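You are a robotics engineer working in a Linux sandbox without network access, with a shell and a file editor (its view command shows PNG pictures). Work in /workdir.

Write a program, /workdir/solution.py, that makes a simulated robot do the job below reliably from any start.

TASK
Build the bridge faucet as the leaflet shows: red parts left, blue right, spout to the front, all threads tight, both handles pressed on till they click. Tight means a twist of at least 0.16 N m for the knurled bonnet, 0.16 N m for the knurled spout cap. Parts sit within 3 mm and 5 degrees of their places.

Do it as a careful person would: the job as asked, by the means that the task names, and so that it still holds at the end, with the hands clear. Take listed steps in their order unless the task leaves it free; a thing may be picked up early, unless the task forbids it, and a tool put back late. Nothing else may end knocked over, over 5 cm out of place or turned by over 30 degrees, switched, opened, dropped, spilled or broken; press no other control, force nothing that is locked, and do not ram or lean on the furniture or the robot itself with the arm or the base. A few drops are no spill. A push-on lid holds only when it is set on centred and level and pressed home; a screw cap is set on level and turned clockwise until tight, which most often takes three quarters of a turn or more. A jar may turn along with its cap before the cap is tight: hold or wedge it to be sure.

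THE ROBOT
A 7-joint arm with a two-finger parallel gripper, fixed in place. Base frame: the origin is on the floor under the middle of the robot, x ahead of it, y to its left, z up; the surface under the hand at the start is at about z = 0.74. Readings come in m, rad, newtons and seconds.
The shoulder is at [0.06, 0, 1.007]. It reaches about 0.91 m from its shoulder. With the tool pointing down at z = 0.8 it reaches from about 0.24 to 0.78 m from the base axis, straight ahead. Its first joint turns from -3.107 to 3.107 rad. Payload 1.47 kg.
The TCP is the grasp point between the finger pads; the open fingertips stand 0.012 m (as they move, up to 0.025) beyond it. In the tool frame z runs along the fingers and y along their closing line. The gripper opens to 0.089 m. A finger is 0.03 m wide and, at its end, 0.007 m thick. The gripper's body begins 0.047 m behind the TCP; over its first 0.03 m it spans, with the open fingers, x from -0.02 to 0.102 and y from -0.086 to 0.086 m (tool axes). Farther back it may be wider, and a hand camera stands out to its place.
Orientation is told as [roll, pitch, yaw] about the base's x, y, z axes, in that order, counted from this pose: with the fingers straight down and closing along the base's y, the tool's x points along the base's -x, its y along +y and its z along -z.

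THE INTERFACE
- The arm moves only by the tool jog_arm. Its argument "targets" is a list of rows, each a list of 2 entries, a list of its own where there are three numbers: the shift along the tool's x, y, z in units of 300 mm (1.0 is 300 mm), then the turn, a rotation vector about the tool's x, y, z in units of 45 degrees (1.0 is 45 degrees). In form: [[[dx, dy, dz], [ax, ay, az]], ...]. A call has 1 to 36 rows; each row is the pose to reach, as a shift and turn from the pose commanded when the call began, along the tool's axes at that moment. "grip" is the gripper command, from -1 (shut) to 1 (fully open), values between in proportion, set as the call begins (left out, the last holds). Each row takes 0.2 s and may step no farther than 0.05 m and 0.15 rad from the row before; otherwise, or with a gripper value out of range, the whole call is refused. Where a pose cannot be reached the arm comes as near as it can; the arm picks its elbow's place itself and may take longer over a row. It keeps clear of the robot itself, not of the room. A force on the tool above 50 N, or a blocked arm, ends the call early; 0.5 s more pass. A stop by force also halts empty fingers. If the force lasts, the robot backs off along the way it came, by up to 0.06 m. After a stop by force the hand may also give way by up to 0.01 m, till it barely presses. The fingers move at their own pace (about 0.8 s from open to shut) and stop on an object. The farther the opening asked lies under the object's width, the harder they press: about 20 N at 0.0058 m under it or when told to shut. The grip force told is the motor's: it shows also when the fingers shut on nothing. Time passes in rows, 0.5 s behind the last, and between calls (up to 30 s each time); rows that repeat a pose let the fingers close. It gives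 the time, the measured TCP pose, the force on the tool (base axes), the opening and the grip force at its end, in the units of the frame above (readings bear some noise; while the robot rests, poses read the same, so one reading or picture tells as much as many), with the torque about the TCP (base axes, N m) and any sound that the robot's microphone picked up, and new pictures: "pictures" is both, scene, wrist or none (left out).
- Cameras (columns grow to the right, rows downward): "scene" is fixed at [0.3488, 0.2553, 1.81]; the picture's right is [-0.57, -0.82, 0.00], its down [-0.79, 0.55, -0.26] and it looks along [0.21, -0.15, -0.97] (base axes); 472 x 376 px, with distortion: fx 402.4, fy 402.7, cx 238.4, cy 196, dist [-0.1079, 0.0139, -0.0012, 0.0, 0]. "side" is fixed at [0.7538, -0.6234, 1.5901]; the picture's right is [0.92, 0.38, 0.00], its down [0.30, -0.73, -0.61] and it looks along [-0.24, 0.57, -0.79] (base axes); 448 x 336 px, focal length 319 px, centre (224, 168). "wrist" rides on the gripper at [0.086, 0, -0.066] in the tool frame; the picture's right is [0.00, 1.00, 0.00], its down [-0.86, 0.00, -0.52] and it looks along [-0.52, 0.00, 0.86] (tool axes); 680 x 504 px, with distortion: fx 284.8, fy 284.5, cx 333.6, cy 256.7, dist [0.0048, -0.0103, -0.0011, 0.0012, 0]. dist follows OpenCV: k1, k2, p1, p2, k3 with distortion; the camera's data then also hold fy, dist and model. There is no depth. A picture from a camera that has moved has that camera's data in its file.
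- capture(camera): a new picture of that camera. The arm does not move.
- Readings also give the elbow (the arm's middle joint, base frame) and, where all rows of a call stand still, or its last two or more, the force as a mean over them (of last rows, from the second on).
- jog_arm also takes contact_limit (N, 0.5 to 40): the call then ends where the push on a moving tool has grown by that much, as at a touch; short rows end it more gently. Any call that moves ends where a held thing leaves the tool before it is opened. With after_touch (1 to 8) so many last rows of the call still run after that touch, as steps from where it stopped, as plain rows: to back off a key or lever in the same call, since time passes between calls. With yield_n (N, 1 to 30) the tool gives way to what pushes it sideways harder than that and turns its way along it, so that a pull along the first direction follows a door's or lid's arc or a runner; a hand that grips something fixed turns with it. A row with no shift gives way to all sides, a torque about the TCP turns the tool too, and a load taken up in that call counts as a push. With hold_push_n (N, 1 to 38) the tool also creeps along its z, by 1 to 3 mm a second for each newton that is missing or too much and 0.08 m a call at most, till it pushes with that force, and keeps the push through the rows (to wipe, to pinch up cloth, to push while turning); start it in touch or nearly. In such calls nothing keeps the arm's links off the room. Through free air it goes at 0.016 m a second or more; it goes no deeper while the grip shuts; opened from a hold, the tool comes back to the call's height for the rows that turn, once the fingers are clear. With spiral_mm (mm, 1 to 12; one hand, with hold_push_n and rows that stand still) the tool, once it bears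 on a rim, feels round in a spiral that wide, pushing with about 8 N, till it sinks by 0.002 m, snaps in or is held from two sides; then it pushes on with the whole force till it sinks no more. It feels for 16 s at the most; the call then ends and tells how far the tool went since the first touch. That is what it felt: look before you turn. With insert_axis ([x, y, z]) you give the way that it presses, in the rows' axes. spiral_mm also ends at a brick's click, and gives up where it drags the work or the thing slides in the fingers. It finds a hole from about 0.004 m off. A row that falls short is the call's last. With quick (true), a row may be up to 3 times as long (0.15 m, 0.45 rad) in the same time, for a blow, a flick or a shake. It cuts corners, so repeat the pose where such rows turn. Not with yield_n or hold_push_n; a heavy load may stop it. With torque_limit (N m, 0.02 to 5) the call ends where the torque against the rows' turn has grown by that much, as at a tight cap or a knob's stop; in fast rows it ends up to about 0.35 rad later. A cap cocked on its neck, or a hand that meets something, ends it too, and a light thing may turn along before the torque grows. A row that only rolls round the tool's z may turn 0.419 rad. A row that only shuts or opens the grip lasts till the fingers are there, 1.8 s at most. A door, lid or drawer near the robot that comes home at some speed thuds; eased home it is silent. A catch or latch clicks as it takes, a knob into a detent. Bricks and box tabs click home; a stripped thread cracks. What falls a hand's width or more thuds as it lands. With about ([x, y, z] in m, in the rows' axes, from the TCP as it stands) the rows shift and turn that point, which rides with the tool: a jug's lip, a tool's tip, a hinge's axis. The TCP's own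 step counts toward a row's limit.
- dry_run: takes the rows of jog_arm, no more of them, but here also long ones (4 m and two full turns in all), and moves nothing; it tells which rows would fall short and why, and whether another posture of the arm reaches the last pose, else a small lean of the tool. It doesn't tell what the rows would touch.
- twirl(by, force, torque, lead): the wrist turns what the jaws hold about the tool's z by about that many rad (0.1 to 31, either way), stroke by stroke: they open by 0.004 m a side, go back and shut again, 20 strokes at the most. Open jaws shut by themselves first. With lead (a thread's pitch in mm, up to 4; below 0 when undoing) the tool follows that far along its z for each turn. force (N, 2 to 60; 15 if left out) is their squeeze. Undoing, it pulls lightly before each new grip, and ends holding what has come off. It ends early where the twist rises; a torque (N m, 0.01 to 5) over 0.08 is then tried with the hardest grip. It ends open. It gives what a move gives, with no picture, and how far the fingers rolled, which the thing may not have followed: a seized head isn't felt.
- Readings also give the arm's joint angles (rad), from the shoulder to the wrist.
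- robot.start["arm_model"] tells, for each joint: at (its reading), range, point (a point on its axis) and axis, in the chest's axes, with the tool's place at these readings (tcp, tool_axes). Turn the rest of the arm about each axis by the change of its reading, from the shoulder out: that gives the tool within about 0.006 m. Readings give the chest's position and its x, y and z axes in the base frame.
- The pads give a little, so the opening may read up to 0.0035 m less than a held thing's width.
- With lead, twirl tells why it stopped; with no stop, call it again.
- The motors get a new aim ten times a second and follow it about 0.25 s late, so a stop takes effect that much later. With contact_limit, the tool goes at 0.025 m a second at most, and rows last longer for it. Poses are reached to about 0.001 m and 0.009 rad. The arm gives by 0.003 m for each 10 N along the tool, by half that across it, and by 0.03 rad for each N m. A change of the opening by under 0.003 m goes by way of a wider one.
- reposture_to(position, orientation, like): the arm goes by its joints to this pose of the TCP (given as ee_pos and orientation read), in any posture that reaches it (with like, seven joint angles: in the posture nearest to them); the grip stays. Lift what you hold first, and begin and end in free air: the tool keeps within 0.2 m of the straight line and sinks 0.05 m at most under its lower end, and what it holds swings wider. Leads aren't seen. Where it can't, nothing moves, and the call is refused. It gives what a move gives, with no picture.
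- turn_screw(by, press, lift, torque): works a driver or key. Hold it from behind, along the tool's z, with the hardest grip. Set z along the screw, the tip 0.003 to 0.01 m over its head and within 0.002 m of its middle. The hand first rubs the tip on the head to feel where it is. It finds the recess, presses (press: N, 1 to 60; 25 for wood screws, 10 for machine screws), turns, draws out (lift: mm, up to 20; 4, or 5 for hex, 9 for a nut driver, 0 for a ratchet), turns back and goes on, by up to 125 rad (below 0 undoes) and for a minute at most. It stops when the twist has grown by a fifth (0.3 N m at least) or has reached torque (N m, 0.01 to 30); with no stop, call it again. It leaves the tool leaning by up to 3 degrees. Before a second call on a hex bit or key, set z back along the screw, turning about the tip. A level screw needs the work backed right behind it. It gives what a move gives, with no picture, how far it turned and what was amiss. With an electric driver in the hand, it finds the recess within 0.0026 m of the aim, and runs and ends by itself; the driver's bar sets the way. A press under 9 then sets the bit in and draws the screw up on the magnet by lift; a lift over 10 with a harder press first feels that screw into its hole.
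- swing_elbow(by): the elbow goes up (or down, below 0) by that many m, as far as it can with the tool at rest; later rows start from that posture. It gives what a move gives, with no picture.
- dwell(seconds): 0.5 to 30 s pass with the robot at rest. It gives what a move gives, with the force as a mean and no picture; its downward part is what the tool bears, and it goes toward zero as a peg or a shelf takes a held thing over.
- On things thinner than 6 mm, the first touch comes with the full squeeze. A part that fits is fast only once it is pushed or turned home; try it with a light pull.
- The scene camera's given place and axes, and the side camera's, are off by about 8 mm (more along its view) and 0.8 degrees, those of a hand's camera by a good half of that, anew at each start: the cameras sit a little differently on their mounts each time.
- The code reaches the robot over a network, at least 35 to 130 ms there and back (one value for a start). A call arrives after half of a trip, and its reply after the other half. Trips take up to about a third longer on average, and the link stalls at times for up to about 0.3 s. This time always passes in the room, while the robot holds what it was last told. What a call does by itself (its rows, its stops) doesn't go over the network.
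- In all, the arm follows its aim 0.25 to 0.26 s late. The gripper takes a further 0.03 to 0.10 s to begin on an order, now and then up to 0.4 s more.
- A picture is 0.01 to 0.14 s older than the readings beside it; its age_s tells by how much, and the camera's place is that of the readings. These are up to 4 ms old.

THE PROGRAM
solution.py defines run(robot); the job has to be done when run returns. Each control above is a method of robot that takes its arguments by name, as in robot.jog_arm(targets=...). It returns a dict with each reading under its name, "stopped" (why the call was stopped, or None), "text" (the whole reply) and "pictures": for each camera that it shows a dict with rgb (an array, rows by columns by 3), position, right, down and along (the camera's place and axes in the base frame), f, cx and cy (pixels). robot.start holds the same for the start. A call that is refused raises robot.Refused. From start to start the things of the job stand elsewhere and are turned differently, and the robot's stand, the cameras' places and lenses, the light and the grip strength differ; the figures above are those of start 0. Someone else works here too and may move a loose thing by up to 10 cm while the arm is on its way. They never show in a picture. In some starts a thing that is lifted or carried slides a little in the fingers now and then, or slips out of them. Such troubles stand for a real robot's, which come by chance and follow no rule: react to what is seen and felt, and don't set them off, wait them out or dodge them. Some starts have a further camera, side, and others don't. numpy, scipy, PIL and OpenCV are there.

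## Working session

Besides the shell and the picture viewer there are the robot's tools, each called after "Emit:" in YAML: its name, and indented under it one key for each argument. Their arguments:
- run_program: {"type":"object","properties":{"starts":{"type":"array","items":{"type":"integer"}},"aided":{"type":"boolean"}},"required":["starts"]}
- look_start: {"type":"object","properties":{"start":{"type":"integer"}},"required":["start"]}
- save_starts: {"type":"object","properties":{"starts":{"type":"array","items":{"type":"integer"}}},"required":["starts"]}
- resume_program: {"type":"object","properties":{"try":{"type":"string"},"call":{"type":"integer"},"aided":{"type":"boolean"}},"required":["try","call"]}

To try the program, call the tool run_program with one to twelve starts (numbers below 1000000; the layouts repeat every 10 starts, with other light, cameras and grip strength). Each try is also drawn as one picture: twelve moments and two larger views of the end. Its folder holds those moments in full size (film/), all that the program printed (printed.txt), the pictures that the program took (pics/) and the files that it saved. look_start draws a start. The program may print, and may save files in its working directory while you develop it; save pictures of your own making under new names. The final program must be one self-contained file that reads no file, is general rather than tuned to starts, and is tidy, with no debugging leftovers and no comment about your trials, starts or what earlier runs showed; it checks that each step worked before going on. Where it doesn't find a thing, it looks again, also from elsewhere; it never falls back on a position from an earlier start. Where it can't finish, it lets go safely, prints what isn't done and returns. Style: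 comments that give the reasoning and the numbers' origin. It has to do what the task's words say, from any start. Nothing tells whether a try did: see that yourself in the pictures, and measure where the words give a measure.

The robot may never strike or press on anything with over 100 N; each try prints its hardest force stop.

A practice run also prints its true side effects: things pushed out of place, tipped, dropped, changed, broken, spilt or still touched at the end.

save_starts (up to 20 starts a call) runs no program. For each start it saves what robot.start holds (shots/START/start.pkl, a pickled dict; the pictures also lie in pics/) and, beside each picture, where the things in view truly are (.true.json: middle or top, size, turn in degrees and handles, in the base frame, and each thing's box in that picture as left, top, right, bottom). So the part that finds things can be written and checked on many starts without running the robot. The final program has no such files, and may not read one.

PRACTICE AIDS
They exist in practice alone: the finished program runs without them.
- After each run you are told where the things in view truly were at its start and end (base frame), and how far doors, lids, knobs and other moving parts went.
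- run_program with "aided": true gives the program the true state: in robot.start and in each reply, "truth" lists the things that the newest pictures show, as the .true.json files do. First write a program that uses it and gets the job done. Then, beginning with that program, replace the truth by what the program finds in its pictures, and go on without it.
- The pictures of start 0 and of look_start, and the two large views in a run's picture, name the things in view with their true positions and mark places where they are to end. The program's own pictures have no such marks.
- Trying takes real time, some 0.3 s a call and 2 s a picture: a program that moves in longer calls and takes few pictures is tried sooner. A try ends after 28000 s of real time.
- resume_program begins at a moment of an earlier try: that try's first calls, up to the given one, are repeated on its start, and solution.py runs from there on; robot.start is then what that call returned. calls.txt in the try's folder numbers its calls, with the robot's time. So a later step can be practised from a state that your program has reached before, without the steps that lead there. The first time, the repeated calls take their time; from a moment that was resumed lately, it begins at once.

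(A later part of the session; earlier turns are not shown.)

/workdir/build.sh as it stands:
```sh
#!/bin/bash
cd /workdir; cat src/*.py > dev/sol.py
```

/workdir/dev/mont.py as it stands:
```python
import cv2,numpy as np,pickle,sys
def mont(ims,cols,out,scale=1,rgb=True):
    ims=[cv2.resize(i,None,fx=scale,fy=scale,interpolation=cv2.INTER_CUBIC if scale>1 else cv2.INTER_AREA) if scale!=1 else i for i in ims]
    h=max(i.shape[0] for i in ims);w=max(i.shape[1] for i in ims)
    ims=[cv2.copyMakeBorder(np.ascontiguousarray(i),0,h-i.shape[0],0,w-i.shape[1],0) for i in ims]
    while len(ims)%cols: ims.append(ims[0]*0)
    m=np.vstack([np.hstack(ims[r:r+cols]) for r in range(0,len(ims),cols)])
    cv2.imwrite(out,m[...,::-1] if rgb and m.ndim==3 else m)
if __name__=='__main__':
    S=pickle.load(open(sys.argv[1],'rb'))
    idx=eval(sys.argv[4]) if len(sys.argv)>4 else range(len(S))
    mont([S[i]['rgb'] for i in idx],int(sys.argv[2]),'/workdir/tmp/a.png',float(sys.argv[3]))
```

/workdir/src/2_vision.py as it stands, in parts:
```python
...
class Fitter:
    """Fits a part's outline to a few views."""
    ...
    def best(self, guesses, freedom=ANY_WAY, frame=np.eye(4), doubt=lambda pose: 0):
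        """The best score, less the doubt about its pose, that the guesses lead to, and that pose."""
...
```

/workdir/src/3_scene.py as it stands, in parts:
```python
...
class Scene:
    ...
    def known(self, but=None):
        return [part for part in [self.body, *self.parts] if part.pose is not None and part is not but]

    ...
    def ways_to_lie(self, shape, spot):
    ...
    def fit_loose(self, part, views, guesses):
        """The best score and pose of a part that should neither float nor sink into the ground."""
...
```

```bash
cd /workdir; cat src/4_arm.py src/5_planner.py
```

```text
# ---------------------------------------------------------------- the arm

SHOULDER = np.array([0.06, 0, 1.007])
TOOL_AT_ZERO = np.diag([-1.0, 1, -1])       # the tool's axes at orientation (0, 0, 0)
WIDE_OPEN = 89 * MM


def outward(point):
    return unit((point[:3] - SHOULDER) * (1, 1, 0))


def lean_out(pose, angle):
    """Swings the fingers away from the robot about the TCP, which lengthens the reach."""
    return turn(np.cross(outward(pose[:3, 3]), Z) * angle, pose[:3, 3]) @ pose


def pointing_down(point, lean=0, roll=0):
    """At roll 0 the camera is on the far side and the last joint in mid-range."""
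    return lean_out(shift(point) @ turn(Z * (heading_of(outward(point)) + roll)) @ turn(X * np.pi), lean)


class Chain:
    """The arm's kinematics, from the model that the robot tells."""

    def __init__(self, start):
        model = start["arm_model"]
        chest, tool = shift(start["chest position"]), shift(model["tcp"])
        chest[:3, :3], tool[:3, :3] = np.transpose(start["chest axes"]), np.transpose(model["tool_axes"])
        self.at, self.tool = np.array(model["at"]), chest @ tool
        self.points, self.axes = place(chest, model["point"]), unit(model["axis"] @ chest[:3, :3].T)
        self.low, self.high = (np.array(model["range"]) + (0.1, -0.1)).T

    def forward(self, joints):
        """The tool's pose, and a point and the axis of each joint."""
        pose, points, axes = np.eye(4), [], []
        for point, axis, angle in zip(self.points, self.axes, joints - self.at):
            points.append(place(pose, point))
            axes.append(pose[:3, :3] @ axis)
            pose = pose @ turn(axis * angle, point)
        return pose @ self.tool, np.array(points), np.array(axes)

    def follow(self, pose, joints):
        """The joints at which the arm arrives at pose from these, by least motion as in a jog;
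        None if it doesn't, or only with the elbow all but straight."""
        for _ in range(40):
            tool, points, axes = self.forward(joints)
            miss = np.append(pose[:3, 3] - tool[:3, 3], 0.3 * rotvec_of(pose @ inv(tool)))
            if norm(miss) < 0.3 * MM:
                bend = np.cross(unit(points[3] - points[1]), unit(points[5] - points[3])) @ axes[3]
                return joints if abs(bend) > 0.25 else None
            rates = np.vstack([np.cross(axes, tool[:3, 3] - points).T, 0.3 * axes.T])
            step = np.zeros(7)
            for _ in range(2):      # the second time without joints that press on their stops
                rates[:, (joints + step < self.low) & (step < 0) | (joints + step > self.high) & (step > 0)] = 0
                step = rates.T @ np.linalg.solve(rates @ rates.T + 1e-4 * np.eye(6), miss)
                step *= min(1, 0.3 / (abs(step).max() + 1e-9))
            joints = np.clip(joints + step, self.low, self.high)
        return None

    def solve(self, pose):
        """A posture with the elbow up, from a start with the arm in the target's plane."""
        wrist = place(pose, -0.25 * Z)
        if norm(wrist - SHOULDER) > 0.72:       # upper arm, forearm and the wrist's offset
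            return None
        joints = np.array([heading_of(outward(wrist)), 0, 0, 1.8, 0, 1.3, 0])
        relative = inv(self.forward(joints)[0]) @ pose
        joints[6] = np.arctan2(relative[1, 0] - relative[0, 1], relative[0, 0] + relative[1, 1])
        return self.follow(pose, np.clip(joints, self.low, self.high))


class Arm:
    """The robot's controls in terms of poses. Moves return why they stopped, or None."""

    def __init__(self, robot):
        self.robot, self.reading, self.chain = robot, robot.start, Chain(robot.start)
        self.offset = np.zeros(3)       # of the position readings against the camera's
        self.camera = Camera(np.eye(4), np.zeros(2))
        self.heard = ""

    @property
    def pose(self):
        pose = shift(self.reading["ee_pos"] + self.offset)
        pose[:3, :3] = Rotation.from_euler("xyz", self.reading["orientation"]).as_matrix() @ TOOL_AT_ZERO
        return pose

    @property
    def joints(self):
        return np.array(self.reading["joint angles"])

    @property
    def width(self):
        return self.reading["width"]

    def call(self, control, **arguments):
        try:
            self.reading = getattr(self.robot, control)(**arguments)
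        except self.robot.Refused as refusal:
            raise Trouble(f"{control} was refused: {refusal}") from refusal
        self.heard += f" {self.reading.get('heard', '')}"
        return self.reading["stopped"]

    def jog(self, poses, **options):
        """Rows count from the measured pose, so each call also makes up for the last one's miss."""
        poses = [self.pose, *poses]
        for first in range(0, len(poses) - 1, 36):
            ways = inv(poses[first]) @ poses[first + 1:first + 37]
            rows = [[(way[:3, 3] / 0.3).tolist(), (rotvec_of(way) / (45 * DEG)).tolist()] for way in ways.round(9)]
            stopped = self.call("jog_arm", targets=rows, **options)
            if stopped:
                return stopped
        return None

    def feel(self, path, limit=8, step=5 * MM):
        """Goes along the path slowly enough to stop at a touch."""
        corners = [self.pose, *path]
        return self.jog([pose for pair in zip(corners, corners[1:]) for pose in line(*pair, step, 0.05)],
                        contact_limit=limit)

    def repose(self, joints):
        pose = self.chain.forward(joints)[0]
        orientation = Rotation.from_matrix(pose[:3, :3] @ TOOL_AT_ZERO).as_euler("xyz")
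        return self.call("reposture_to", position=(pose[:3, 3] - self.offset).tolist(),
                         orientation=orientation.tolist(), like=joints.tolist())

    def steer(self, point, target, tolerance):
        """Brings a point that rides with the tool over the target. The joints stick and slip in
        steps of about 1 mm, so it takes some nudges till one ends close enough."""
        for _ in range(14):
            miss = target - place(self.pose, point)
            if norm(miss[:2]) < tolerance and abs(miss[2]) < 1.2 * MM:
                return
            self.jog(line(self.pose, shift(0.7 * miss) @ self.pose, 5 * MM))
            tolerance *= 1.05

    def open_to(self, width):
        self.jog([self.pose], grip=min(1, 2 * width / WIDE_OPEN - 1))

    def look(self):
        """A still row first, as a picture may be older than its readings."""
        self.jog([self.pose], pictures="wrist")
        return View(self.reading["pictures"]["wrist"], self.camera, self.pose, self.width)

    def calibrate(self, views):
        """Learns the camera's error and the readings' offset; gives the features' places."""
        self.camera.error, points = calibrate(views)
        turns = np.vstack([np.c_[view.tool[:3, :3], np.eye(3)] for view in views])
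        levers = np.concatenate([view.told[:3, 3] - view.tool[:3, 3] for view in views])
        self.offset = self.offset + np.linalg.lstsq(turns, levers, rcond=None)[0][3:]
        return points


# ---------------------------------------------------------------- planning

BALL = unit(np.array([way for way in itertools.product((-2, -1, 0, 1, 2), repeat=3) if max(map(abs, way)) == 2]))
NOTHING = np.zeros((0, 3))


@dataclass
class Access:
    """A way down to a working pose."""
    joints: np.ndarray          # the posture at its top, in free air
    path: list                  # tool poses from there down


class Planner:
    """Finds poses and ways that keep the hand, its load and the arm over the height map."""

    def __init__(self, scene, chain, part=None):
        self.scene, self.chain, self.part = scene, chain, part
        self.heights = scene.heights(part)
        self.tight, self.roomy = (cv2.dilate(self.heights, FINE.disc(margin * MM)) for margin in (2, 8))
        self.wide = cv2.dilate(self.heights, FINE.disc(16 * MM)) + np.float32(14 * MM)      # for fast moves

    @staticmethod
    def clearance(heights, points):
        return (points[:, 2] - heights[FINE.index(points)]).min()

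    def hand_fits(self, pose, hold, heights):
        """The fingertips may come within 1 mm; each 20 mm up the hand keeps 1 mm more off."""
        for width in (hold.width, hold.opening):
            hand = hand_points(width)
            spare = MM + (fingertip(width) - hand[:, 2:]) / 20
            if self.clearance(heights, place(pose, hand) - spare * Z) < 0:
                return False
        return True

    def air(self, joints, points):
        """Clearance for a fast move of these points on the tool, and of forearm and wrist (55 mm balls)."""
        tool, pivots, _ = self.chain.forward(joints)
        spine = np.vstack([np.linspace(pivots[3], pivots[5], 6), place(tool, [-0.25 * Z, -0.21 * Z])])
        links = (spine[:, None] + 0.05 * BALL).reshape(-1, 3)
        return self.clearance(self.wide, np.vstack([links, place(tool, points)]))

    def route(self, start, goal, points):
        """Postures between which the joints can go straight: the direct way, or the lowest over things."""
        def above(joints, height):
            pose = self.chain.forward(joints)[0]
            for ease in np.linspace(0, 1, 8):       # high up the reach is shorter
                way = Z * max(0, height - pose[2, 3]) - 0.1 * ease * outward(pose[:3, 3])
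                raised = self.chain.follow(lean_out(shift(way) @ pose, 0.6 * ease), joints)
                if raised is not None:
                    return raised
            return joints

        def routes():
            yield [goal]
            for height in self.scene.table + np.array([0.15, 0.22, 0.29, 0.36, 0.43]):
                up, down = above(start, height), above(goal, height)
                yield from ([up, goal], [down, goal], [up, down, goal])
            yield [up, self.chain.solve(HOME), down, goal]

        least = min(0, self.air(start, points) - MM)
        for route in routes():
            if all(self.air(joints, points) >= least for a, b in zip([start] + route, route)
                   for joints in np.linspace(a, b, int(abs(b - a).max() / 0.03) + 2)):
                return route
        raise Trouble("no free way for the arm")

    def viewpoints(self, target, distance, count, mount):
        """Postures that see the target from well different sides, unhidden if that can be."""
        options = []
        for roll, lean, farther in itertools.product(np.arange(-2.8, 2.9, 0.4), (0, 0.25, 0.5), (0, 0.05, 0.1, 0.17)):
            pose = pointing_down(target, lean, roll)
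            eye = pose @ mount
            ray = eye[:3, :3] @ unit(np.array([0, -0.15, 1]))       # a little ahead of the fingertips
            pose = shift(target - ray * (distance + farther) - eye[:3, 3]) @ pose
            if self.clearance(self.wide, place(pose, hand_points(WIDE_OPEN))) > 0.02:
                hidden = self.clearance(self.heights, target - ray * np.arange(0.03, distance, 0.004)[:, None]) < 0
                options.append((0.1 * abs(roll) + lean + 6 * farther + 1.5 * hidden, ray, pose))
        chosen = []
        while options and len(chosen) < count:
            options.sort(key=lambda option: -option[0] - sum(4 * ramp(option[1] @ ray, 0.65, 1) for ray, _ in chosen))
            _, ray, pose = options.pop()
            joints = self.chain.solve(pose)
            if joints is not None and self.air(joints, NOTHING) > 0:
                chosen.append((ray, joints))
        return sorted((joints for _, joints in chosen), key=lambda joints: joints[6])

    def access(self, pose, hold, grip, straight):
        """The way down to the part, or with it, whose last stretch is plumb; None if there is none."""
        if not self.hand_fits(pose, hold, self.tight):
            return None
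        joints = self.chain.solve(pose)
        if joints is None or self.air(joints, NOTHING) < 0:
            return None
        hand, load = place(pose, hand_points(hold.opening)), place(pose @ inv(grip), self.part.shape.points)
        rise = 8 * MM + max(straight, load[:, 2].max() + 14 * MM - hand[:, 2].min(),
                            -self.clearance(self.wide, np.vstack([hand, load])))
        plumb = shift(Z * straight) @ pose
        joints = self.chain.follow(plumb, joints)
        if joints is None or rise > 0.25:
            return None
        for lean in (0, 0.1, 0.2, 0.3):
            top = lean_out(shift(Z * (rise + 0.05 * lean)) @ pose, lean)
            posture = self.chain.follow(top, joints)
            if posture is not None and all(self.hand_fits(step, hold, self.tight) for step in line(plumb, top, 0.02)):
                return Access(posture, [top, plumb, pose])
        return None

    @staticmethod
    def awkwardness(pose):
        """Least with the fingers down or leaning away, and the last joint in mid-range."""
        away = outward(pose[:3, 3])
        return (tilt_of(-pose) / (40 * DEG)) ** 2 - 0.3 * pose[:3, 2] @ away - 0.2 * pose[:3, 0] @ away

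    def first_access(self, poses, hold, grip, straight):
        poses = sorted(poses, key=lambda pose: self.awkwardness(pose) - 0.5 * self.hand_fits(pose, hold, self.roomy))
        return next(filter(None, (self.access(pose, hold, grip, straight) for pose in poses)), None)

    def to_seat(self, hold, grip):
        part = self.part
        seat = self.scene.seat_of(part, part.seat.rest)
        if not hold.for_fitting or tilt_of(-grip) > 76 * DEG:
            return None
        return self.first_access([seat @ spin @ grip for spin in part.shape.spins], hold, grip,
                                 part.seat.top + 5 * MM - part.seat.rest)

    @cached_property
    def free_spots(self):
        return list(self.scene.free_spots(self.part))

    def to_table(self, hold, grip, tilt):
        """A way to lay the part down, tilted about the closing line so that the hand leans least."""
        tilted = min((turn(grip[:3, 1] * sign * tilt) for sign in (1, -1)), key=lambda pose: (pose @ grip)[2, 2])
        if tilt_of(-tilted @ grip) > 72 * DEG:
            return None
        for spot in self.free_spots:
            poses = [self.scene.lay(self.part.shape, turn(Z * heading * DEG) @ tilted, spot) @ grip
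                     for heading in range(0, 360, 45)]
            access = self.first_access(poses, hold, grip, 0.02)
            if access:
                return access
        return None

    def grips(self):
        """Every grip in which the hand touches the part with its pads alone, and its demerit."""
        for hold in self.part.shape.holds:
            boxes = np.array(finger_boxes(hold.width + 3 * MM) + PALM + CAMERA_BOXES)
            for slant, edge, depth in itertools.product(range(-150, 151, 10), (0, -9 * MM, 9 * MM), hold.depths):
                grip = hold.grip(slant * DEG, edge, depth)
                points = place(shift(-3 * MM * Z) @ inv(grip), self.part.shape.points)[:, None]
                if not ((points > boxes.min(1)) & (points < boxes.max(1))).all(2).any():
                    yield hold, grip, (slant / 40) ** 2 + abs(slant) / 60 + 60 * abs(edge) + 0.6 * hold.depths.index(depth)

    def pick(self, shuffle):
        """The best hold, grip and access from which the part can go straight to its seat, else to
        the table in a better pose; and in that case its tilt there."""
        part, options = self.part, []
        pose = part.pose
        if not part.shape.period:       # so that one of the spins has a level closing line
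            level = np.cross(Z, pose[:3, 2] + 0.001 * outward(part.middle))
            pose = pose @ turn(Z * (heading_of(level @ pose[:3, :3]) - np.pi / 2))
        for hold, grip, demerit in self.grips():
            for tool in (pose @ spin @ grip for spin in part.shape.spins):
                if tilt_of(-tool) < 70 * DEG and abs(tool[2, 1]) < 0.55 and self.hand_fits(tool, hold, self.tight):
                    cost = (demerit + self.awkwardness(tool) + abs(tool[2, 1]) + shuffle()
                            - 0.8 * self.hand_fits(tool, hold, self.roomy))
                    options.append((cost, hold, grip, tool))
        options.sort(key=lambda option: option[0])
        # It may stand on a 34 mm peg or in a 14 mm holder.
        straight = 0.04 if part.shape in (SPOUT, COLLAR) else 0.02
        reach = lru_cache(None)(lambda index: self.access(options[index][3], *options[index][1:3], straight))
        tilts = [tilt * DEG for tilt in part.shape.lay_downs if tilt == 0 or tilt * DEG < tilt_of(pose) - 0.2]
        for tilt in [None, *tilts, tilt_of(pose)]:
            onward = {}
            for index, (_, hold, grip, _) in enumerate(options):
                if onward.get(id(grip), True) and reach(index):
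                    onward[id(grip)] = self.to_seat(hold, grip) if tilt is None else self.to_table(hold, grip, tilt)
                    if onward[id(grip)]:
                        return hold, grip, reach(index), tilt
        raise Trouble("no way to grip it")

    def strokes(self):
        """The access to the start of the longest free clockwise stroke, up to 165 degrees, and its angle."""
        part, hold, step = self.part, self.part.shape.holds[0], 15 * DEG
        seat = self.scene.seat_of(part, part.seat.rest - part.seat.thread)
        best = (0, None)
        for slant in np.array([0, 10, -10, 20, -20, 30, -30]) * DEG:
            grip = hold.grip(slant)
            starts = sorted((seat @ spin @ grip for spin in part.shape.spins),
                            key=lambda pose: self.awkwardness(turn(-Z * np.pi / 2, seat[:3, 3]) @ pose))
            for start in starts:
                access = self.access(start, hold, grip, 0.02)
                joints, count = access and access.joints, 0
                while joints is not None and count < 12:
                    pose = turn(-Z * step * count, seat[:3, 3]) @ start
                    before, joints = joints, self.chain.follow(pose, joints)
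                    if (joints is None or count and abs(joints - before)[:3].max() > 0.1
                            or not self.hand_fits(pose, hold, self.tight) or self.air(joints, NOTHING) < 0):
                        break
                    best = max(best, (step * count, access), key=lambda pair: pair[0])
                    count += 1
            if best[0] > 40 * DEG:
                return best[::-1]
        raise Trouble("no room to turn it")
```

```bash
cd /workdir; cat dev/data.py; cat tmp/t.py; cat tmp/tt.sh; cat dev/m.py
```

```text
import sys,pickle,time,os; sys.path.insert(0,'/workdir/dev')
os.environ['OMP_NUM_THREADS']='1';os.environ['OPENBLAS_NUM_THREADS']='1'
from sol import *
from mont import mont
np.set_printoptions(suppress=True,linewidth=200)
MOUNT=shift([.0863,0,-.066]);MOUNT[:3,:3]=np.array([[0,1,0],[-.856,0,-.517],[-.517,0,.856]]).T
STARTS=[10,1,2,3,4,5,6,7,8,9,11,15]
def loadv(st):
    path=f'/workdir/runs/006_start{st}/shots.pkl';S=pickle.load(open(path,'rb'));x=np.load(path+'.cal.npy')
    cam=Camera(shift(x[:3])@turn(x[3:]),np.median(chroma(S[0]['rgb'][:300]).reshape(-1,2),0))
    V=[View(s,cam,None,s['width']) for s in S]
    for v in V: v.tool=v.told@inv(MOUNT)
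    T={}
    for v,s in zip(V,S):
        v.tag=s['tag']
        for t in s['truth']: T[(t['name'],round(t['centre'][0],2),round(t['centre'][1],1))]=t
    return V,list(T.values())
def mkparts(): return [Part('faucet body on its granite slab',BODY,'brass'),Part('swan neck spout',SPOUT,'brass'),Part('hot handle',HANDLE,'red'),Part('cold handle',HANDLE,'blue'),Part('red cartridge',CARTRIDGE,'red'),Part('blue cartridge',CARTRIDGE,'blue'),Part('knurled bonnet',BONNET,'brass'),Part('knurled bonnet',BONNET,'brass'),Part('knurled spout cap',CAP,'brass'),Part('porcelain collar',COLLAR,'white')]
def boxmid(shape,pose):
    P=np.vstack([shape.points,SLAB]) if shape is BODY else shape.points
    return place(pose,(P.min(0)+P.max(0))/2)
def err(part,pose,T):
    c=boxmid(part.shape,pose);t=min((t for t in T if t['name']==part.name),key=lambda t:norm(c-t['centre']))
    return ((c-t['centre'])*1e3).round(1),round(tilt_of(pose)/DEG-t['tilt'],1),round(wrap(heading_of(pose[:,0])-t['yaw']*DEG,part.shape.period)/DEG,1) if part.shape.period else 0
def draw(v,shape,pose,size=300):
    P,n,o=outline(shape,pose,v);u=v.project(P);c=(u.min(0)+u.max(0))/2;k=size/(np.ptp(u,axis=0).max()*1.3+10)
    M=np.array([[k,0,size/2-k*c[0]],[0,k,size/2-k*c[1]]]);im=cv2.warpAffine(v.rgb,M,(size,size),flags=cv2.INTER_CUBIC)
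    for q in u*k+M[:,2]: cv2.circle(im,tuple((q*16).astype(int)),14,(0,255,0),-1,cv2.LINE_AA,4)
    return im
import sys; sys.path.insert(0,'/workdir/dev')
from data import *
cv2.setNumThreads(1)
for st in map(int,sys.argv[1:]):
    V,T=loadv(st);t0=time.time();P=mkparts();s=Scene(P[1:]);s.body.name=P[0].name;S=V[:6];Bv=[v for v in V if 'faucet' in v.tag]
    sc,s.body.pose=s.find_body(S);f=Fitter(s.body,Bv);s.body.pose=f.refine(s.body.pose,freedom=UPRIGHT);e0=err(s.body,s.body.pose,T);o=f'{st} body {sc:.2f} {f.score(s.body.pose):.2f} |'
    s.map_ground(S)
    for p in s.parts: c=s.candidates(p,S);sc,p.pose=c[0];o+=f' {sc:.2f}'+(f'/{c[1][0]:.2f}' if len(c)>1 else '')
    R=[];o+=' |';b=''
    for p in s.parts:
        C=[v for v in V if v.tag==p.name and norm(v.project(p.middle)-v.centre)<30]
        if not C: print('  LOST',p.name,*err(p,p.pose,T));continue
        sc,p.pose=Fitter(p,C,s.known(p)).best([p.pose,*([] if p.shape is SPOUT else s.ways_to_lie(p.shape,p.middle))]);e=err(p,p.pose,T);R.append((p.name,sc,*e));o+=f' {sc:.2f}'
        if norm(e[0]-e0[0])>3 or abs(e[1])>6 or sc<.5: b+=f'\n     {p.name} {sc:.2f} {(e[0]-e0[0]).round(1)} {e[1]} {e[2]}'; mont([draw(v,p.shape,p.pose,160) for v in C],2,f'/workdir/tmp/bad_{st}_{s.parts.index(p)}.png')
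    s.map_pegs(S);pickle.dump((s,R),open(f'/workdir/tmp/scene{st}.pkl','wb'));print(o,round(time.time()-t0),b)
    h=s.heights()-.74;im=np.dstack([h*1000,h*5000,(s.furniture-s.ground)*9000]).clip(0,255).astype(np.uint8)
    cv2.imwrite(f'/workdir/tmp/map{st}.png',im[::-1,::-1,::-1])
cd /workdir; ./build.sh; rm -f tmp/bad_*; (python3 tmp/t.py 10 1 2 3 4 5 > tmp/o1 2>&1 & python3 tmp/t.py 6 7 8 9 11 15 > tmp/o2 2>&1; wait); cat tmp/o1 tmp/o2
python3 -c "
import sys,glob;sys.path.insert(0,'dev')
from mont import *
fs=sorted(glob.glob('tmp/bad_*'))[:16];print([f[8:-4] for f in fs]);mont([cv2.imread(f) for f in fs],4,'tmp/m.png',1,False)"
import sys,glob; sys.path.insert(0,'/workdir/dev')
import numpy as np
from PIL import Image
from mont import mont
# m.py run idx,idx,... [x0,y0,x1,y1] [scale] [cols]
fs=sorted(glob.glob(f'/workdir/runs/{sys.argv[1]}*/pics/*wrist.png'))
ix=[int(i) for i in sys.argv[2].split(',')]
b=[int(i) for i in sys.argv[3].split(',')] if len(sys.argv)>3 else [0,0,680,504]
mont([np.array(Image.open(fs[i]).convert('RGB'))[b[1]:b[3],b[0]:b[2]] for i in ix],int(sys.argv[5]) if len(sys.argv)>5 else 4,'/workdir/tmp/m.png',float(sys.argv[4]) if len(sys.argv)>4 else .5)
print(len(fs))
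```

```bash
cd /workdir; cat dev/exp.py; cat solution.py; ls runs; ls runs/014*; nproc; free -m
```

```text
from base import *
np.set_printoptions(suppress=True,linewidth=220,precision=4)
class E(A):
    T={}
    def see(s,cams=('scene',)):
        for c in cams:
            r=s.r.capture(camera=c)
            for n in {t['name'] for t in r['truth']}: s.T[n]=[t for t in r['truth'] if t['name']==n]
    def tr(s,name,near=None):
        L=[t for n in s.T if name in n for t in s.T[n]]
        return L[0] if near is None else min(L,key=lambda t:np.linalg.norm(np.array(t['centre'])[:2]-np.array(near)[:2]))
    def body(s,x,z):
        if not hasattr(s,'B'): s.B=s.tr('faucet body')
        t=s.B; c=np.array(t['centre']); c[2]=.74
        return c+rot([0,0,np.radians(t['yaw'])])@np.array([x,22.5,z])/1e3
    def log(s,tag=''):
        p,R=s.meas(); l=s.last
        print(tag,l['time_s'],(p*1e3-[0,0,740]).round(1),'err',((p-s.p)*1e3).round(1),(Rot.from_matrix(R@s.R.T).as_rotvec()*1e3).round(0),'F',l['wrist_force'],l['wrist_torque'],'w',l['width'],l['gripper_force'],'q7',np.round(l['joint angles'][6],2),(l['stopped'] or '')[:70],{k:v for k,v in l.items() if not k.startswith('stopped') and k not in ('stopped','text','time_s','ee_pos','orientation','wrist_force','wrist_torque','width','gripper_force','joint angles','elbow','chest position','chest axes','truth','pictures','arm_model',"joints allow a turn about the tool's z of")} or '')
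    def settle(s,p,R=None):
        R=s.R if R is None else R; lg=s.log; s.log=lambda t='':None
        s.move(p,R,hold=1)
        for i in range(2):
            pm,Rm=s.meas(); s.move(s.p+p-pm,R@Rm.T@s.R,hold=1)
        s.log=lg; s.log('settled')
    def d(s,dz,**kw): return s.move(s.p+[0,0,dz],**kw)
    def pic(s,name=None,near=None):
        s.see(('wrist',))
        if name: t=s.tr(name,near); print('   ',name,(np.array(t['centre'])*1e3-[0,0,740]),t['yaw'],t['tilt'])
    def text(s): print('   TEXT',' | '.join(l for l in s.last['text'].split('\n') if not any(l.startswith(k) for k in ('time_s','ee_pos','orient','wrist_','width','gripper_f','joint','elbow','chest'))))
    def servo(s,p,R=None,tol=.0004):
        R=s.R if R is None else R; lg=s.log; s.log=lambda t='':None
        s.move(p,R)
        for i in range(12):
            pm,Rm=s.meas()
            if np.linalg.norm((p-pm)[:2])<tol: break
            s.move(s.p+.7*(p-pm))
        s.log=lg; print('servo',i,((pm-p)*1e3).round(1))
import sys; sys.path.insert(0,'/workdir/dev')
from exp import *
def run(robot):
    a=E(robot); a.see(('scene','wrist')); name='spout cap'
    a.move(hold=3,hold_push_n=6); a.sync(); a.pic(name)
    for i in range(6):
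        a.last=robot.twirl(by=6.28,force=20,torque=.2,lead=1.5); a.log('twirl'); a.sync(); a.pic(name)
        if a.last['stopped']: break
    a.d(.1)
    p=np.array([.3,0,1.1]); a.repost(p,toolR(p)); a.see(('scene',))
    name='cold'; h=a.tr(name)
    c=np.array(h['centre']); g=c+[0,0,-.015+.03]; R=toolR(g,az=np.radians(h['yaw']+90))
    p=np.r_[g[:2],1.0]; a.repost(p,R)
    a.move(g+[0,0,.05],R,grip=.8); a.servo(g,R); a.pic(name,c); a.move(grip=-1,hold=3)
    a.d(.03,step=.01); a.move(p,hold=3); a.pic(name,c)
    t=a.body(100,172+30+4)+[0,0,0]; R=toolR(t,az=np.radians(a.B['yaw'])); a.move(np.r_[t[:2],1.0],R); a.servo(t,R); a.pic(name,t)
    a.d(-.04,step=.002,contact_limit=3); a.text(); a.pic(name,t)
    for f in (5,10): a.move(hold=5,hold_push_n=f); a.sync(); a.text(); a.pic(name)
    a.move(grip=.8,hold=2); a.d(.04); a.pic(name); a.move(grip=-1,hold=4)
    for f in (3,10,20):
        a.d(-.03,step=.001,contact_limit=f); a.text(); a.pic(name); a.d(.003)
    a.d(.05); a.pic(name)
002_start0
003_start0
004_start0
005_start0
006_start1
006_start10
006_start11
006_start15
006_start2
006_start3
006_start4
006_start5
006_start6
006_start7
006_start8
006_start9
007_start1
008_start1
009_start1
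010_start1
011_start1
012_start1
013_start1
014_start1
calls.txt
film
film.png
pics
printed.txt
solution.py
2
               total        used        free      shared  buff/cache   available
Mem:            3984         275        3799          13          69        3709
Swap:              0           0           0
```

View /workdir/start0/pics/000_side.png

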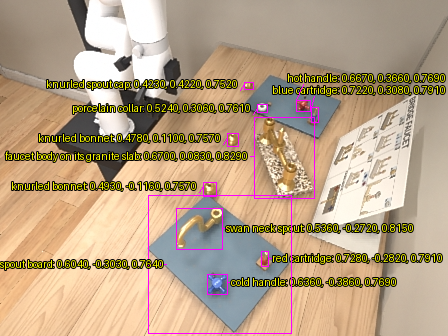

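```bash
cd /workdir; cat dev/base.py; python3 - <<'E'
import re
s=open('tmp/t.py').read()
s=s.replace("sc,p.pose=Fitter(p,C,s.known(p)).best([p.pose,*([] if p.shape is SPOUT else s.ways_to_lie(p.shape,p.middle))])","sc,p.pose=s.fit_loose(p,C,[p.pose,*([] if p.shape is SPOUT else s.ways_to_lie(p.shape,p.middle))])")
open('tmp/t.py','w').write(s)
E
time bash tmp/tt.sh; head -c 3000 runs/014_start1/printed.txt
```

```text
import numpy as np, pickle, os, sys, time
from scipy.spatial.transform import Rotation as Rot
R0=np.diag([-1.,1,-1])
def Rrpy(r,p,y): return Rot.from_euler('xyz',[r,p,y]).as_matrix()@R0
def rpy(R): return Rot.from_matrix(R@R0).as_euler('xyz')
def rot(v): return Rot.from_rotvec(v).as_matrix()
def unit(v): v=np.asarray(v,float); return v/np.linalg.norm(v)
SH=np.array([0.06,0,1.007])
def toolR(p,lean=0,roll=0,az=None):
    "camera outboard at roll 0; lean outward"
    if az is None: az=np.arctan2(p[1],p[0]-0.06)
    return rot([0,0,az])@rot([0,-lean,0])@np.diag([1.,-1,-1])@rot([0,0,roll])
class Kin:
    def __init__(s,start):
        m=start['arm_model']; c=np.array(start['chest position'])
        s.q0=np.array(m['at']); s.pt=np.array(m['point'])+c; s.ax=np.array(m['axis']); s.lim=np.array(m['range'])
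        s.p0=np.array(m['tcp'])+c; s.R0=np.array(m['tool_axes']).T
    def fk(s,q):
        R=np.eye(3);t=np.zeros(3);P=[];A=[]
        Rs=Rot.from_rotvec(s.ax*(q-s.q0)[:,None]).as_matrix()
        for i in range(7):
            P.append(R@s.pt[i]+t);A.append(R@s.ax[i])
            t=t+R@(s.pt[i]-Rs[i]@s.pt[i]);R=R@Rs[i]
        return R@s.p0+t,R@s.R0,np.array(P),np.array(A)
    def ik(s,p,R,q=None):
        if q is None:
            az=np.arctan2(p[1],p[0]-0.06); q=np.array([az,0,0,1.8,0,1.3,0.])
            _,Rq,_,_=s.fk(q); x=Rq.T@R[:,0]; q[6]=np.arctan2(x[1],x[0])
        W=np.array([1,1,.3,1,1,1,1.])
        for it in range(100):
            pq,Rq,P,A=s.fk(q)
            e=np.r_[p-pq,0.3*Rot.from_matrix(R@Rq.T).as_rotvec()]
            if np.linalg.norm(e)<1e-4: return q
            J=np.vstack([np.cross(A,pq-P).T,0.3*A.T])*W
            dq=W*(J.T@np.linalg.solve(J@J.T+1e-4*np.eye(6),e))
            q=np.clip(q+dq*min(1,0.3/np.abs(dq).max()),s.lim[:,0]+.03,s.lim[:,1]-.03)
        return None
class A:
    def __init__(s,robot):
        s.r=robot; s.last=robot.start; s.sync(); s.kin=Kin(robot.start); s.shots=[]
        w=robot.start['pictures'].get('wrist') or robot.capture(camera='wrist')['pictures']['wrist']
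        s.cR=s.R.T@np.array([w['right'],w['down'],w['along']]).T; s.cp=s.R.T@(w['position']-s.p)
    def meas(s): return np.array(s.last['ee_pos']),Rrpy(*s.last['orientation'])
    def sync(s): s.p,s.R=s.meas()
    def log(s,tag=''):
        p,R=s.meas(); l=s.last
        print(tag,l['time_s'],p,'err',((p-s.p)*1e3).round(1),(Rot.from_matrix(R@s.R.T).as_rotvec()*1e3).round(0),'F',l['wrist_force'],l['wrist_torque'],'w',l['width'],l['gripper_force'],'q',np.round(l['joint angles'],2),l['stopped'],{k:v for k,v in l.items() if k not in ('stopped','text','time_s','ee_pos','orientation','wrist_force','wrist_torque','width','gripper_force','joint angles','elbow','chest position','chest axes','truth','pictures','arm_model',"joints allow a turn about the tool's z of")})
    def move(s,p=None,R=None,step=0.04,hold=0,**kw):
        p=s.p if p is None else np.array(p,float); R=s.R if R is None else R
        rv=Rot.from_matrix(s.R.T@R).as_rotvec(); d=s.R.T@(p-s.p)
        n=int(max(1,np.ceil(np.linalg.norm(d)/step),np.ceil(np.linalg.norm(rv)/0.14)))
        rows=[[list(d*k/n/0.3),list(rv*k/n/(np.pi/4))] for k in range(1,n+1)]
        s.last=s.r.jog_arm(targets=rows+[rows[-1]]*hold,**kw)
        s.p,s.R=p,R
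        s.log('move')
        if s.last['stopped']: s.sync()
        return s.last
    def repost(s,p,R):
        q=s.kin.ik(np.array(p),R); print('ik',q)
        s.last=s.r.reposture_to(position=list(p),orientation=list(rpy(R)),like=list(q)); s.p,s.R=np.array(p),R; s.log('repost')
    def snap(s,tag=''):
        s.move()
        r=s.r.capture(camera='wrist'); w=r['pictures']['wrist']; w['tag']=tag; w['tool']=s.meas(); w['truth']=r.get('truth'); w['q']=s.last['joint angles']; w['width']=s.last['width']
        s.shots.append(w); pickle.dump(s.shots,open('shots.pkl','wb'))
    def look(s,target,dist,R,px=(0,-0.15)):
        d=R@s.cR@unit([px[0],px[1],1]); p=np.array(target)-d*dist-R@s.cp
        return p,R
10 body 0.92 0.92 | 1.09 0.96/0.42 0.98/0.10 0.97/0.51 0.98 1.13/1.13 1.13/0.39 0.86 1.22/0.57 | 1.05 0.97 0.98 0.99 0.99 1.13 1.13 1.03 1.25 17 
1 body 0.92 0.90 | 1.07 0.97/0.15 0.99/0.11 0.93/0.35 0.93 1.17/0.96 0.96/0.15 0.83 1.18/0.79 | 1.03 0.95 0.98 0.99 0.99 1.13 0.99 0.90 1.25 15 
2 body 0.85 0.90 | 1.04 0.98/0.14 0.99/0.08 0.98 0.96 1.13/1.10 1.10/0.20 0.77 1.30/0.69 | 1.01 0.98 0.98 0.99 0.93 1.08 1.03 0.85 1.32 16 
3 body 0.85 0.84 | 1.02 0.98/0.23 0.98/0.12 0.96/0.34 0.91 1.17/1.10 1.10/0.09 0.88 1.11/0.67 | 0.95 0.96 0.99 0.98 0.95 1.13 1.14 0.84 1.26 17 
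4 body 0.91 0.94 | 1.12 0.99/0.14 0.99/0.10 0.99 0.96 1.15/1.13 1.13/0.26 0.93 0.98/0.62 | 1.05 0.95 0.99 0.99 0.98 1.13 1.12 0.96 1.33 16 
5 body 0.88 0.92 | 1.04 0.95/0.65 0.97/0.10 0.95/0.69 0.97 1.35/1.17 1.17/0.31 0.82 1.00/0.65 | 1.02 0.96 0.99 0.98 0.99 1.29 1.17 0.85 1.19 16 
6 body 0.95 0.91 | 1.02 0.97/0.54 0.98/0.11 0.91/0.56 0.94 1.16/1.14 1.14/0.29 0.97 1.24/0.67 | 1.03 0.94 0.99 0.98 0.99 1.15 1.16 0.99 1.24 17 
7 body 0.87 0.85 | 1.04 0.98/0.62 0.97/0.11 0.96/0.65 0.91 1.16/1.11 1.11/0.23 0.93 1.19/0.68 | 0.95 0.97 0.99 0.97 0.98 1.10 1.08 0.90 1.24 16 
8 body 0.81 0.74 | 1.05 0.97/0.50 0.98/0.11 0.93/0.49 0.86 0.97/0.91 0.91/0.09 0.86 1.20/0.85 | 0.93 0.99 0.98 0.98 0.97 1.03 0.97 0.80 1.25 16 
     knurled spout cap 0.80 [ 1.  -0.4  2.6] 15.0 0
9 body 0.87 0.89 | 1.08 0.98/0.10 0.98/0.10 0.98 0.95 1.16/1.13 1.13/0.13 0.94 1.07/0.67 | 0.99 0.98 0.99 0.98 0.99 1.13 1.05 0.93 1.27 16 
11 body 0.83 0.82 | 1.01 0.96/-0.02 0.99/0.11 0.95 0.73 1.14/0.83 0.83/0.18 0.86 1.20/0.80 | 0.98 0.94 0.95 0.98 0.99 1.07 0.89 0.85 1.25 16 
     knurled bonnet 0.89 [-0.8 -0.7 -0.8] 7.3 0
15 body 0.79 0.85 | 1.02 0.95/0.69 0.98/-0.01 0.92/0.78 0.94 1.23/1.15 1.15/0.17 0.78 1.16/0.46 | 1.00 0.96 0.98 0.98 0.99 1.26 1.14 0.70 1.22 16 
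['11_6', '8_7']
move 376.4 [484.8 -53.3 197.9] err [ 0.2 -0.5 -4.8] [-2.  0. -2.] F [-2.8, -2.2, 5.0] [-0.01, 0.13, -0.02] w 0.0295 23.9 q7 -1.63  {'mean force': [-0.8, -1.61, 1.67]}
    spout cap [485. -54. 189.] -88.0 0
twirl 396.0 [484.8 -52.8 197.4] err [ 0.   0.5 -0.5] [   -0.    -6. -3137.] F [-0.4, -1.0, -0.4] [-0.01, 0.01, -0.01] w 0.0451 0.0 q7 1.5  {'mean force': [-0.02, -0.08, -0.19], 'fingers rolled': 6.283, 'strokes': 3}
    spout cap [485. -54. 188.] -87.0 0
twirl 424.4 [484.7 -52.8 196.3] err [-0.1  0.  -1.1] [-8.  5. -0.] F [2.0, -0.2, 0.3] [0.0, -0.02, -0.02] w 0.0453 0.1 q7 1.5  {'mean force': [-0.19, 0.09, 0.07], 'fingers rolled': 6.283, 'strokes': 3}
    spout cap [485. -54. 186.] -87.0 0
twirl 461.9 [484.2 -53.2 194.7] err [-0.5 -0.4 -1.6] [  4.   8. 790.] F [0.3, 0.4, 1.5] [0.02, 0.0, -0.02] w 0.0449 0.1 q7 0.72 the twist at the wrist rose to the torque asked for {'mean force': [0.09, 0.08, 0.16], 'fingers rolled': 5.864, 'strokes': 4}
    spout cap [485. -54. 185.] -83.0 0
move 463.2 [484.1 -53.1 293.6] err [-0.1  0.1 -1.1] [-1. -1.  0.] F [-0.7, 0.3, 1.0] [0.03, -0.01, -0.03] w 0.0449 0.0 q7 0.72  
ik [-0.0004 -0.7986 -0.      2.3101  0.0001  1.6299 -0.0003]
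repost 464.8 [299.2  -0.2 360.1] err [-0.8 -0.2  0.1] [-2. -5.  1.] F [-0.6, 0.4, 0.0] [0.02, 0.02, 0.01] w 0.0449 0.1 q7 0.0  
ik [-0.6071  0.8334 -0.      0.7253  0.      1.5827 -0.4499]
repost 467.7 [ 609.9 -382.7  259.5] err [-0.1 -0.7 -0.5] [0. 3. 1.] F [-0.1, 0.3, -0.6] [-0.02, -0.01, -0.02] w 0.0449 0.1 q7 -0.46  
move 469.4 [ 612.  -381.2   96.1] err [2.  0.8 2.1] [0. 1. 1.] F [0.0, -0.7, 0.6] [-0.01, 0.0, -0.02] w 0.0798 0.6 q7 -0.46  
servo 1 [0.2 0.  0.6]
    cold [ 610. -382.   29.] -99.0 0
move 473.2 [ 610.2 -381.9   44. ] err [ 0.2 -0.4  0. ] [0. 3. 1.] F [0.4, 1.0, -0.4] [-0.01, -0.03, 0.02] w 0.0617 23.8 q7 -0.46  {'mean force': [0.0, -0.05, -0.07]}
move 474.6 [ 609.9 -381.7   74.1] err [-0.1 -0.2  0.1] [0. 3. 1.] F [0.9, 0.3, 0.3] [-0.01, -0.03, 0.01] w 0.0617 24.5 q7 -0.46  
move 476.8 [ 610.8 -381.8  259.7] err [ 0.8  0.2 -0.3] [0. 3. 1.] F [0.3, -0.5, -0.4] [-0.04, -0.03, -0.02] w 0.0617 23.5 q7 -0.46  {'mean force': [-0.3, 0.34, -0.09]}
    cold [ 611. -382.  245.] -99.0 0
move 479.5 [583.5 -58.6 260.5] err [-0.5 -0.8  0.5] [0. 0. 4.] F [0.6, -0.6, -1.3] [-0.02, 0.01, 0.02] w 0.0617 23.6 q7 -0.05  
servo 11 [ 0.3 -0.2  0.5]
    cold [584. -58. 192.] -93.0 0
move 493.2 [584.7 -59.  183.1] err [ 1.1 -0.4 17. ] [-0. -2.  4.] F [4.0, -0.1, -2.2] [-0.01, -0.04, 0.01] w 0.0617 23.7 q7 -0.04 stopped in row 15: the force on the tool changed by as much as was ask {'heard': 'snap'}
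   TEXT heard: snap | stopped in row 15: the force on the tool changed by as much as was asked; the commanded pose now lies on the row's line, as far along as the tool got
    cold [584. -59. 168.] -93.0 0
move 495.1 [584.7 -59.  183.1] err [0. 0. 0.] [-0. -3.  0.] F [1.7, 0.5, 4.4] [-0.02, 0.0, 0.02] w 0.0617 23.9 q7 -0.04  {'mean force': [0.84, 0.94, 4.16]}
   TEXT mean force: [0.84, 0.94, 4.16
real	1m38.796s
user	3m11.880s
sys	0m2.741s
```

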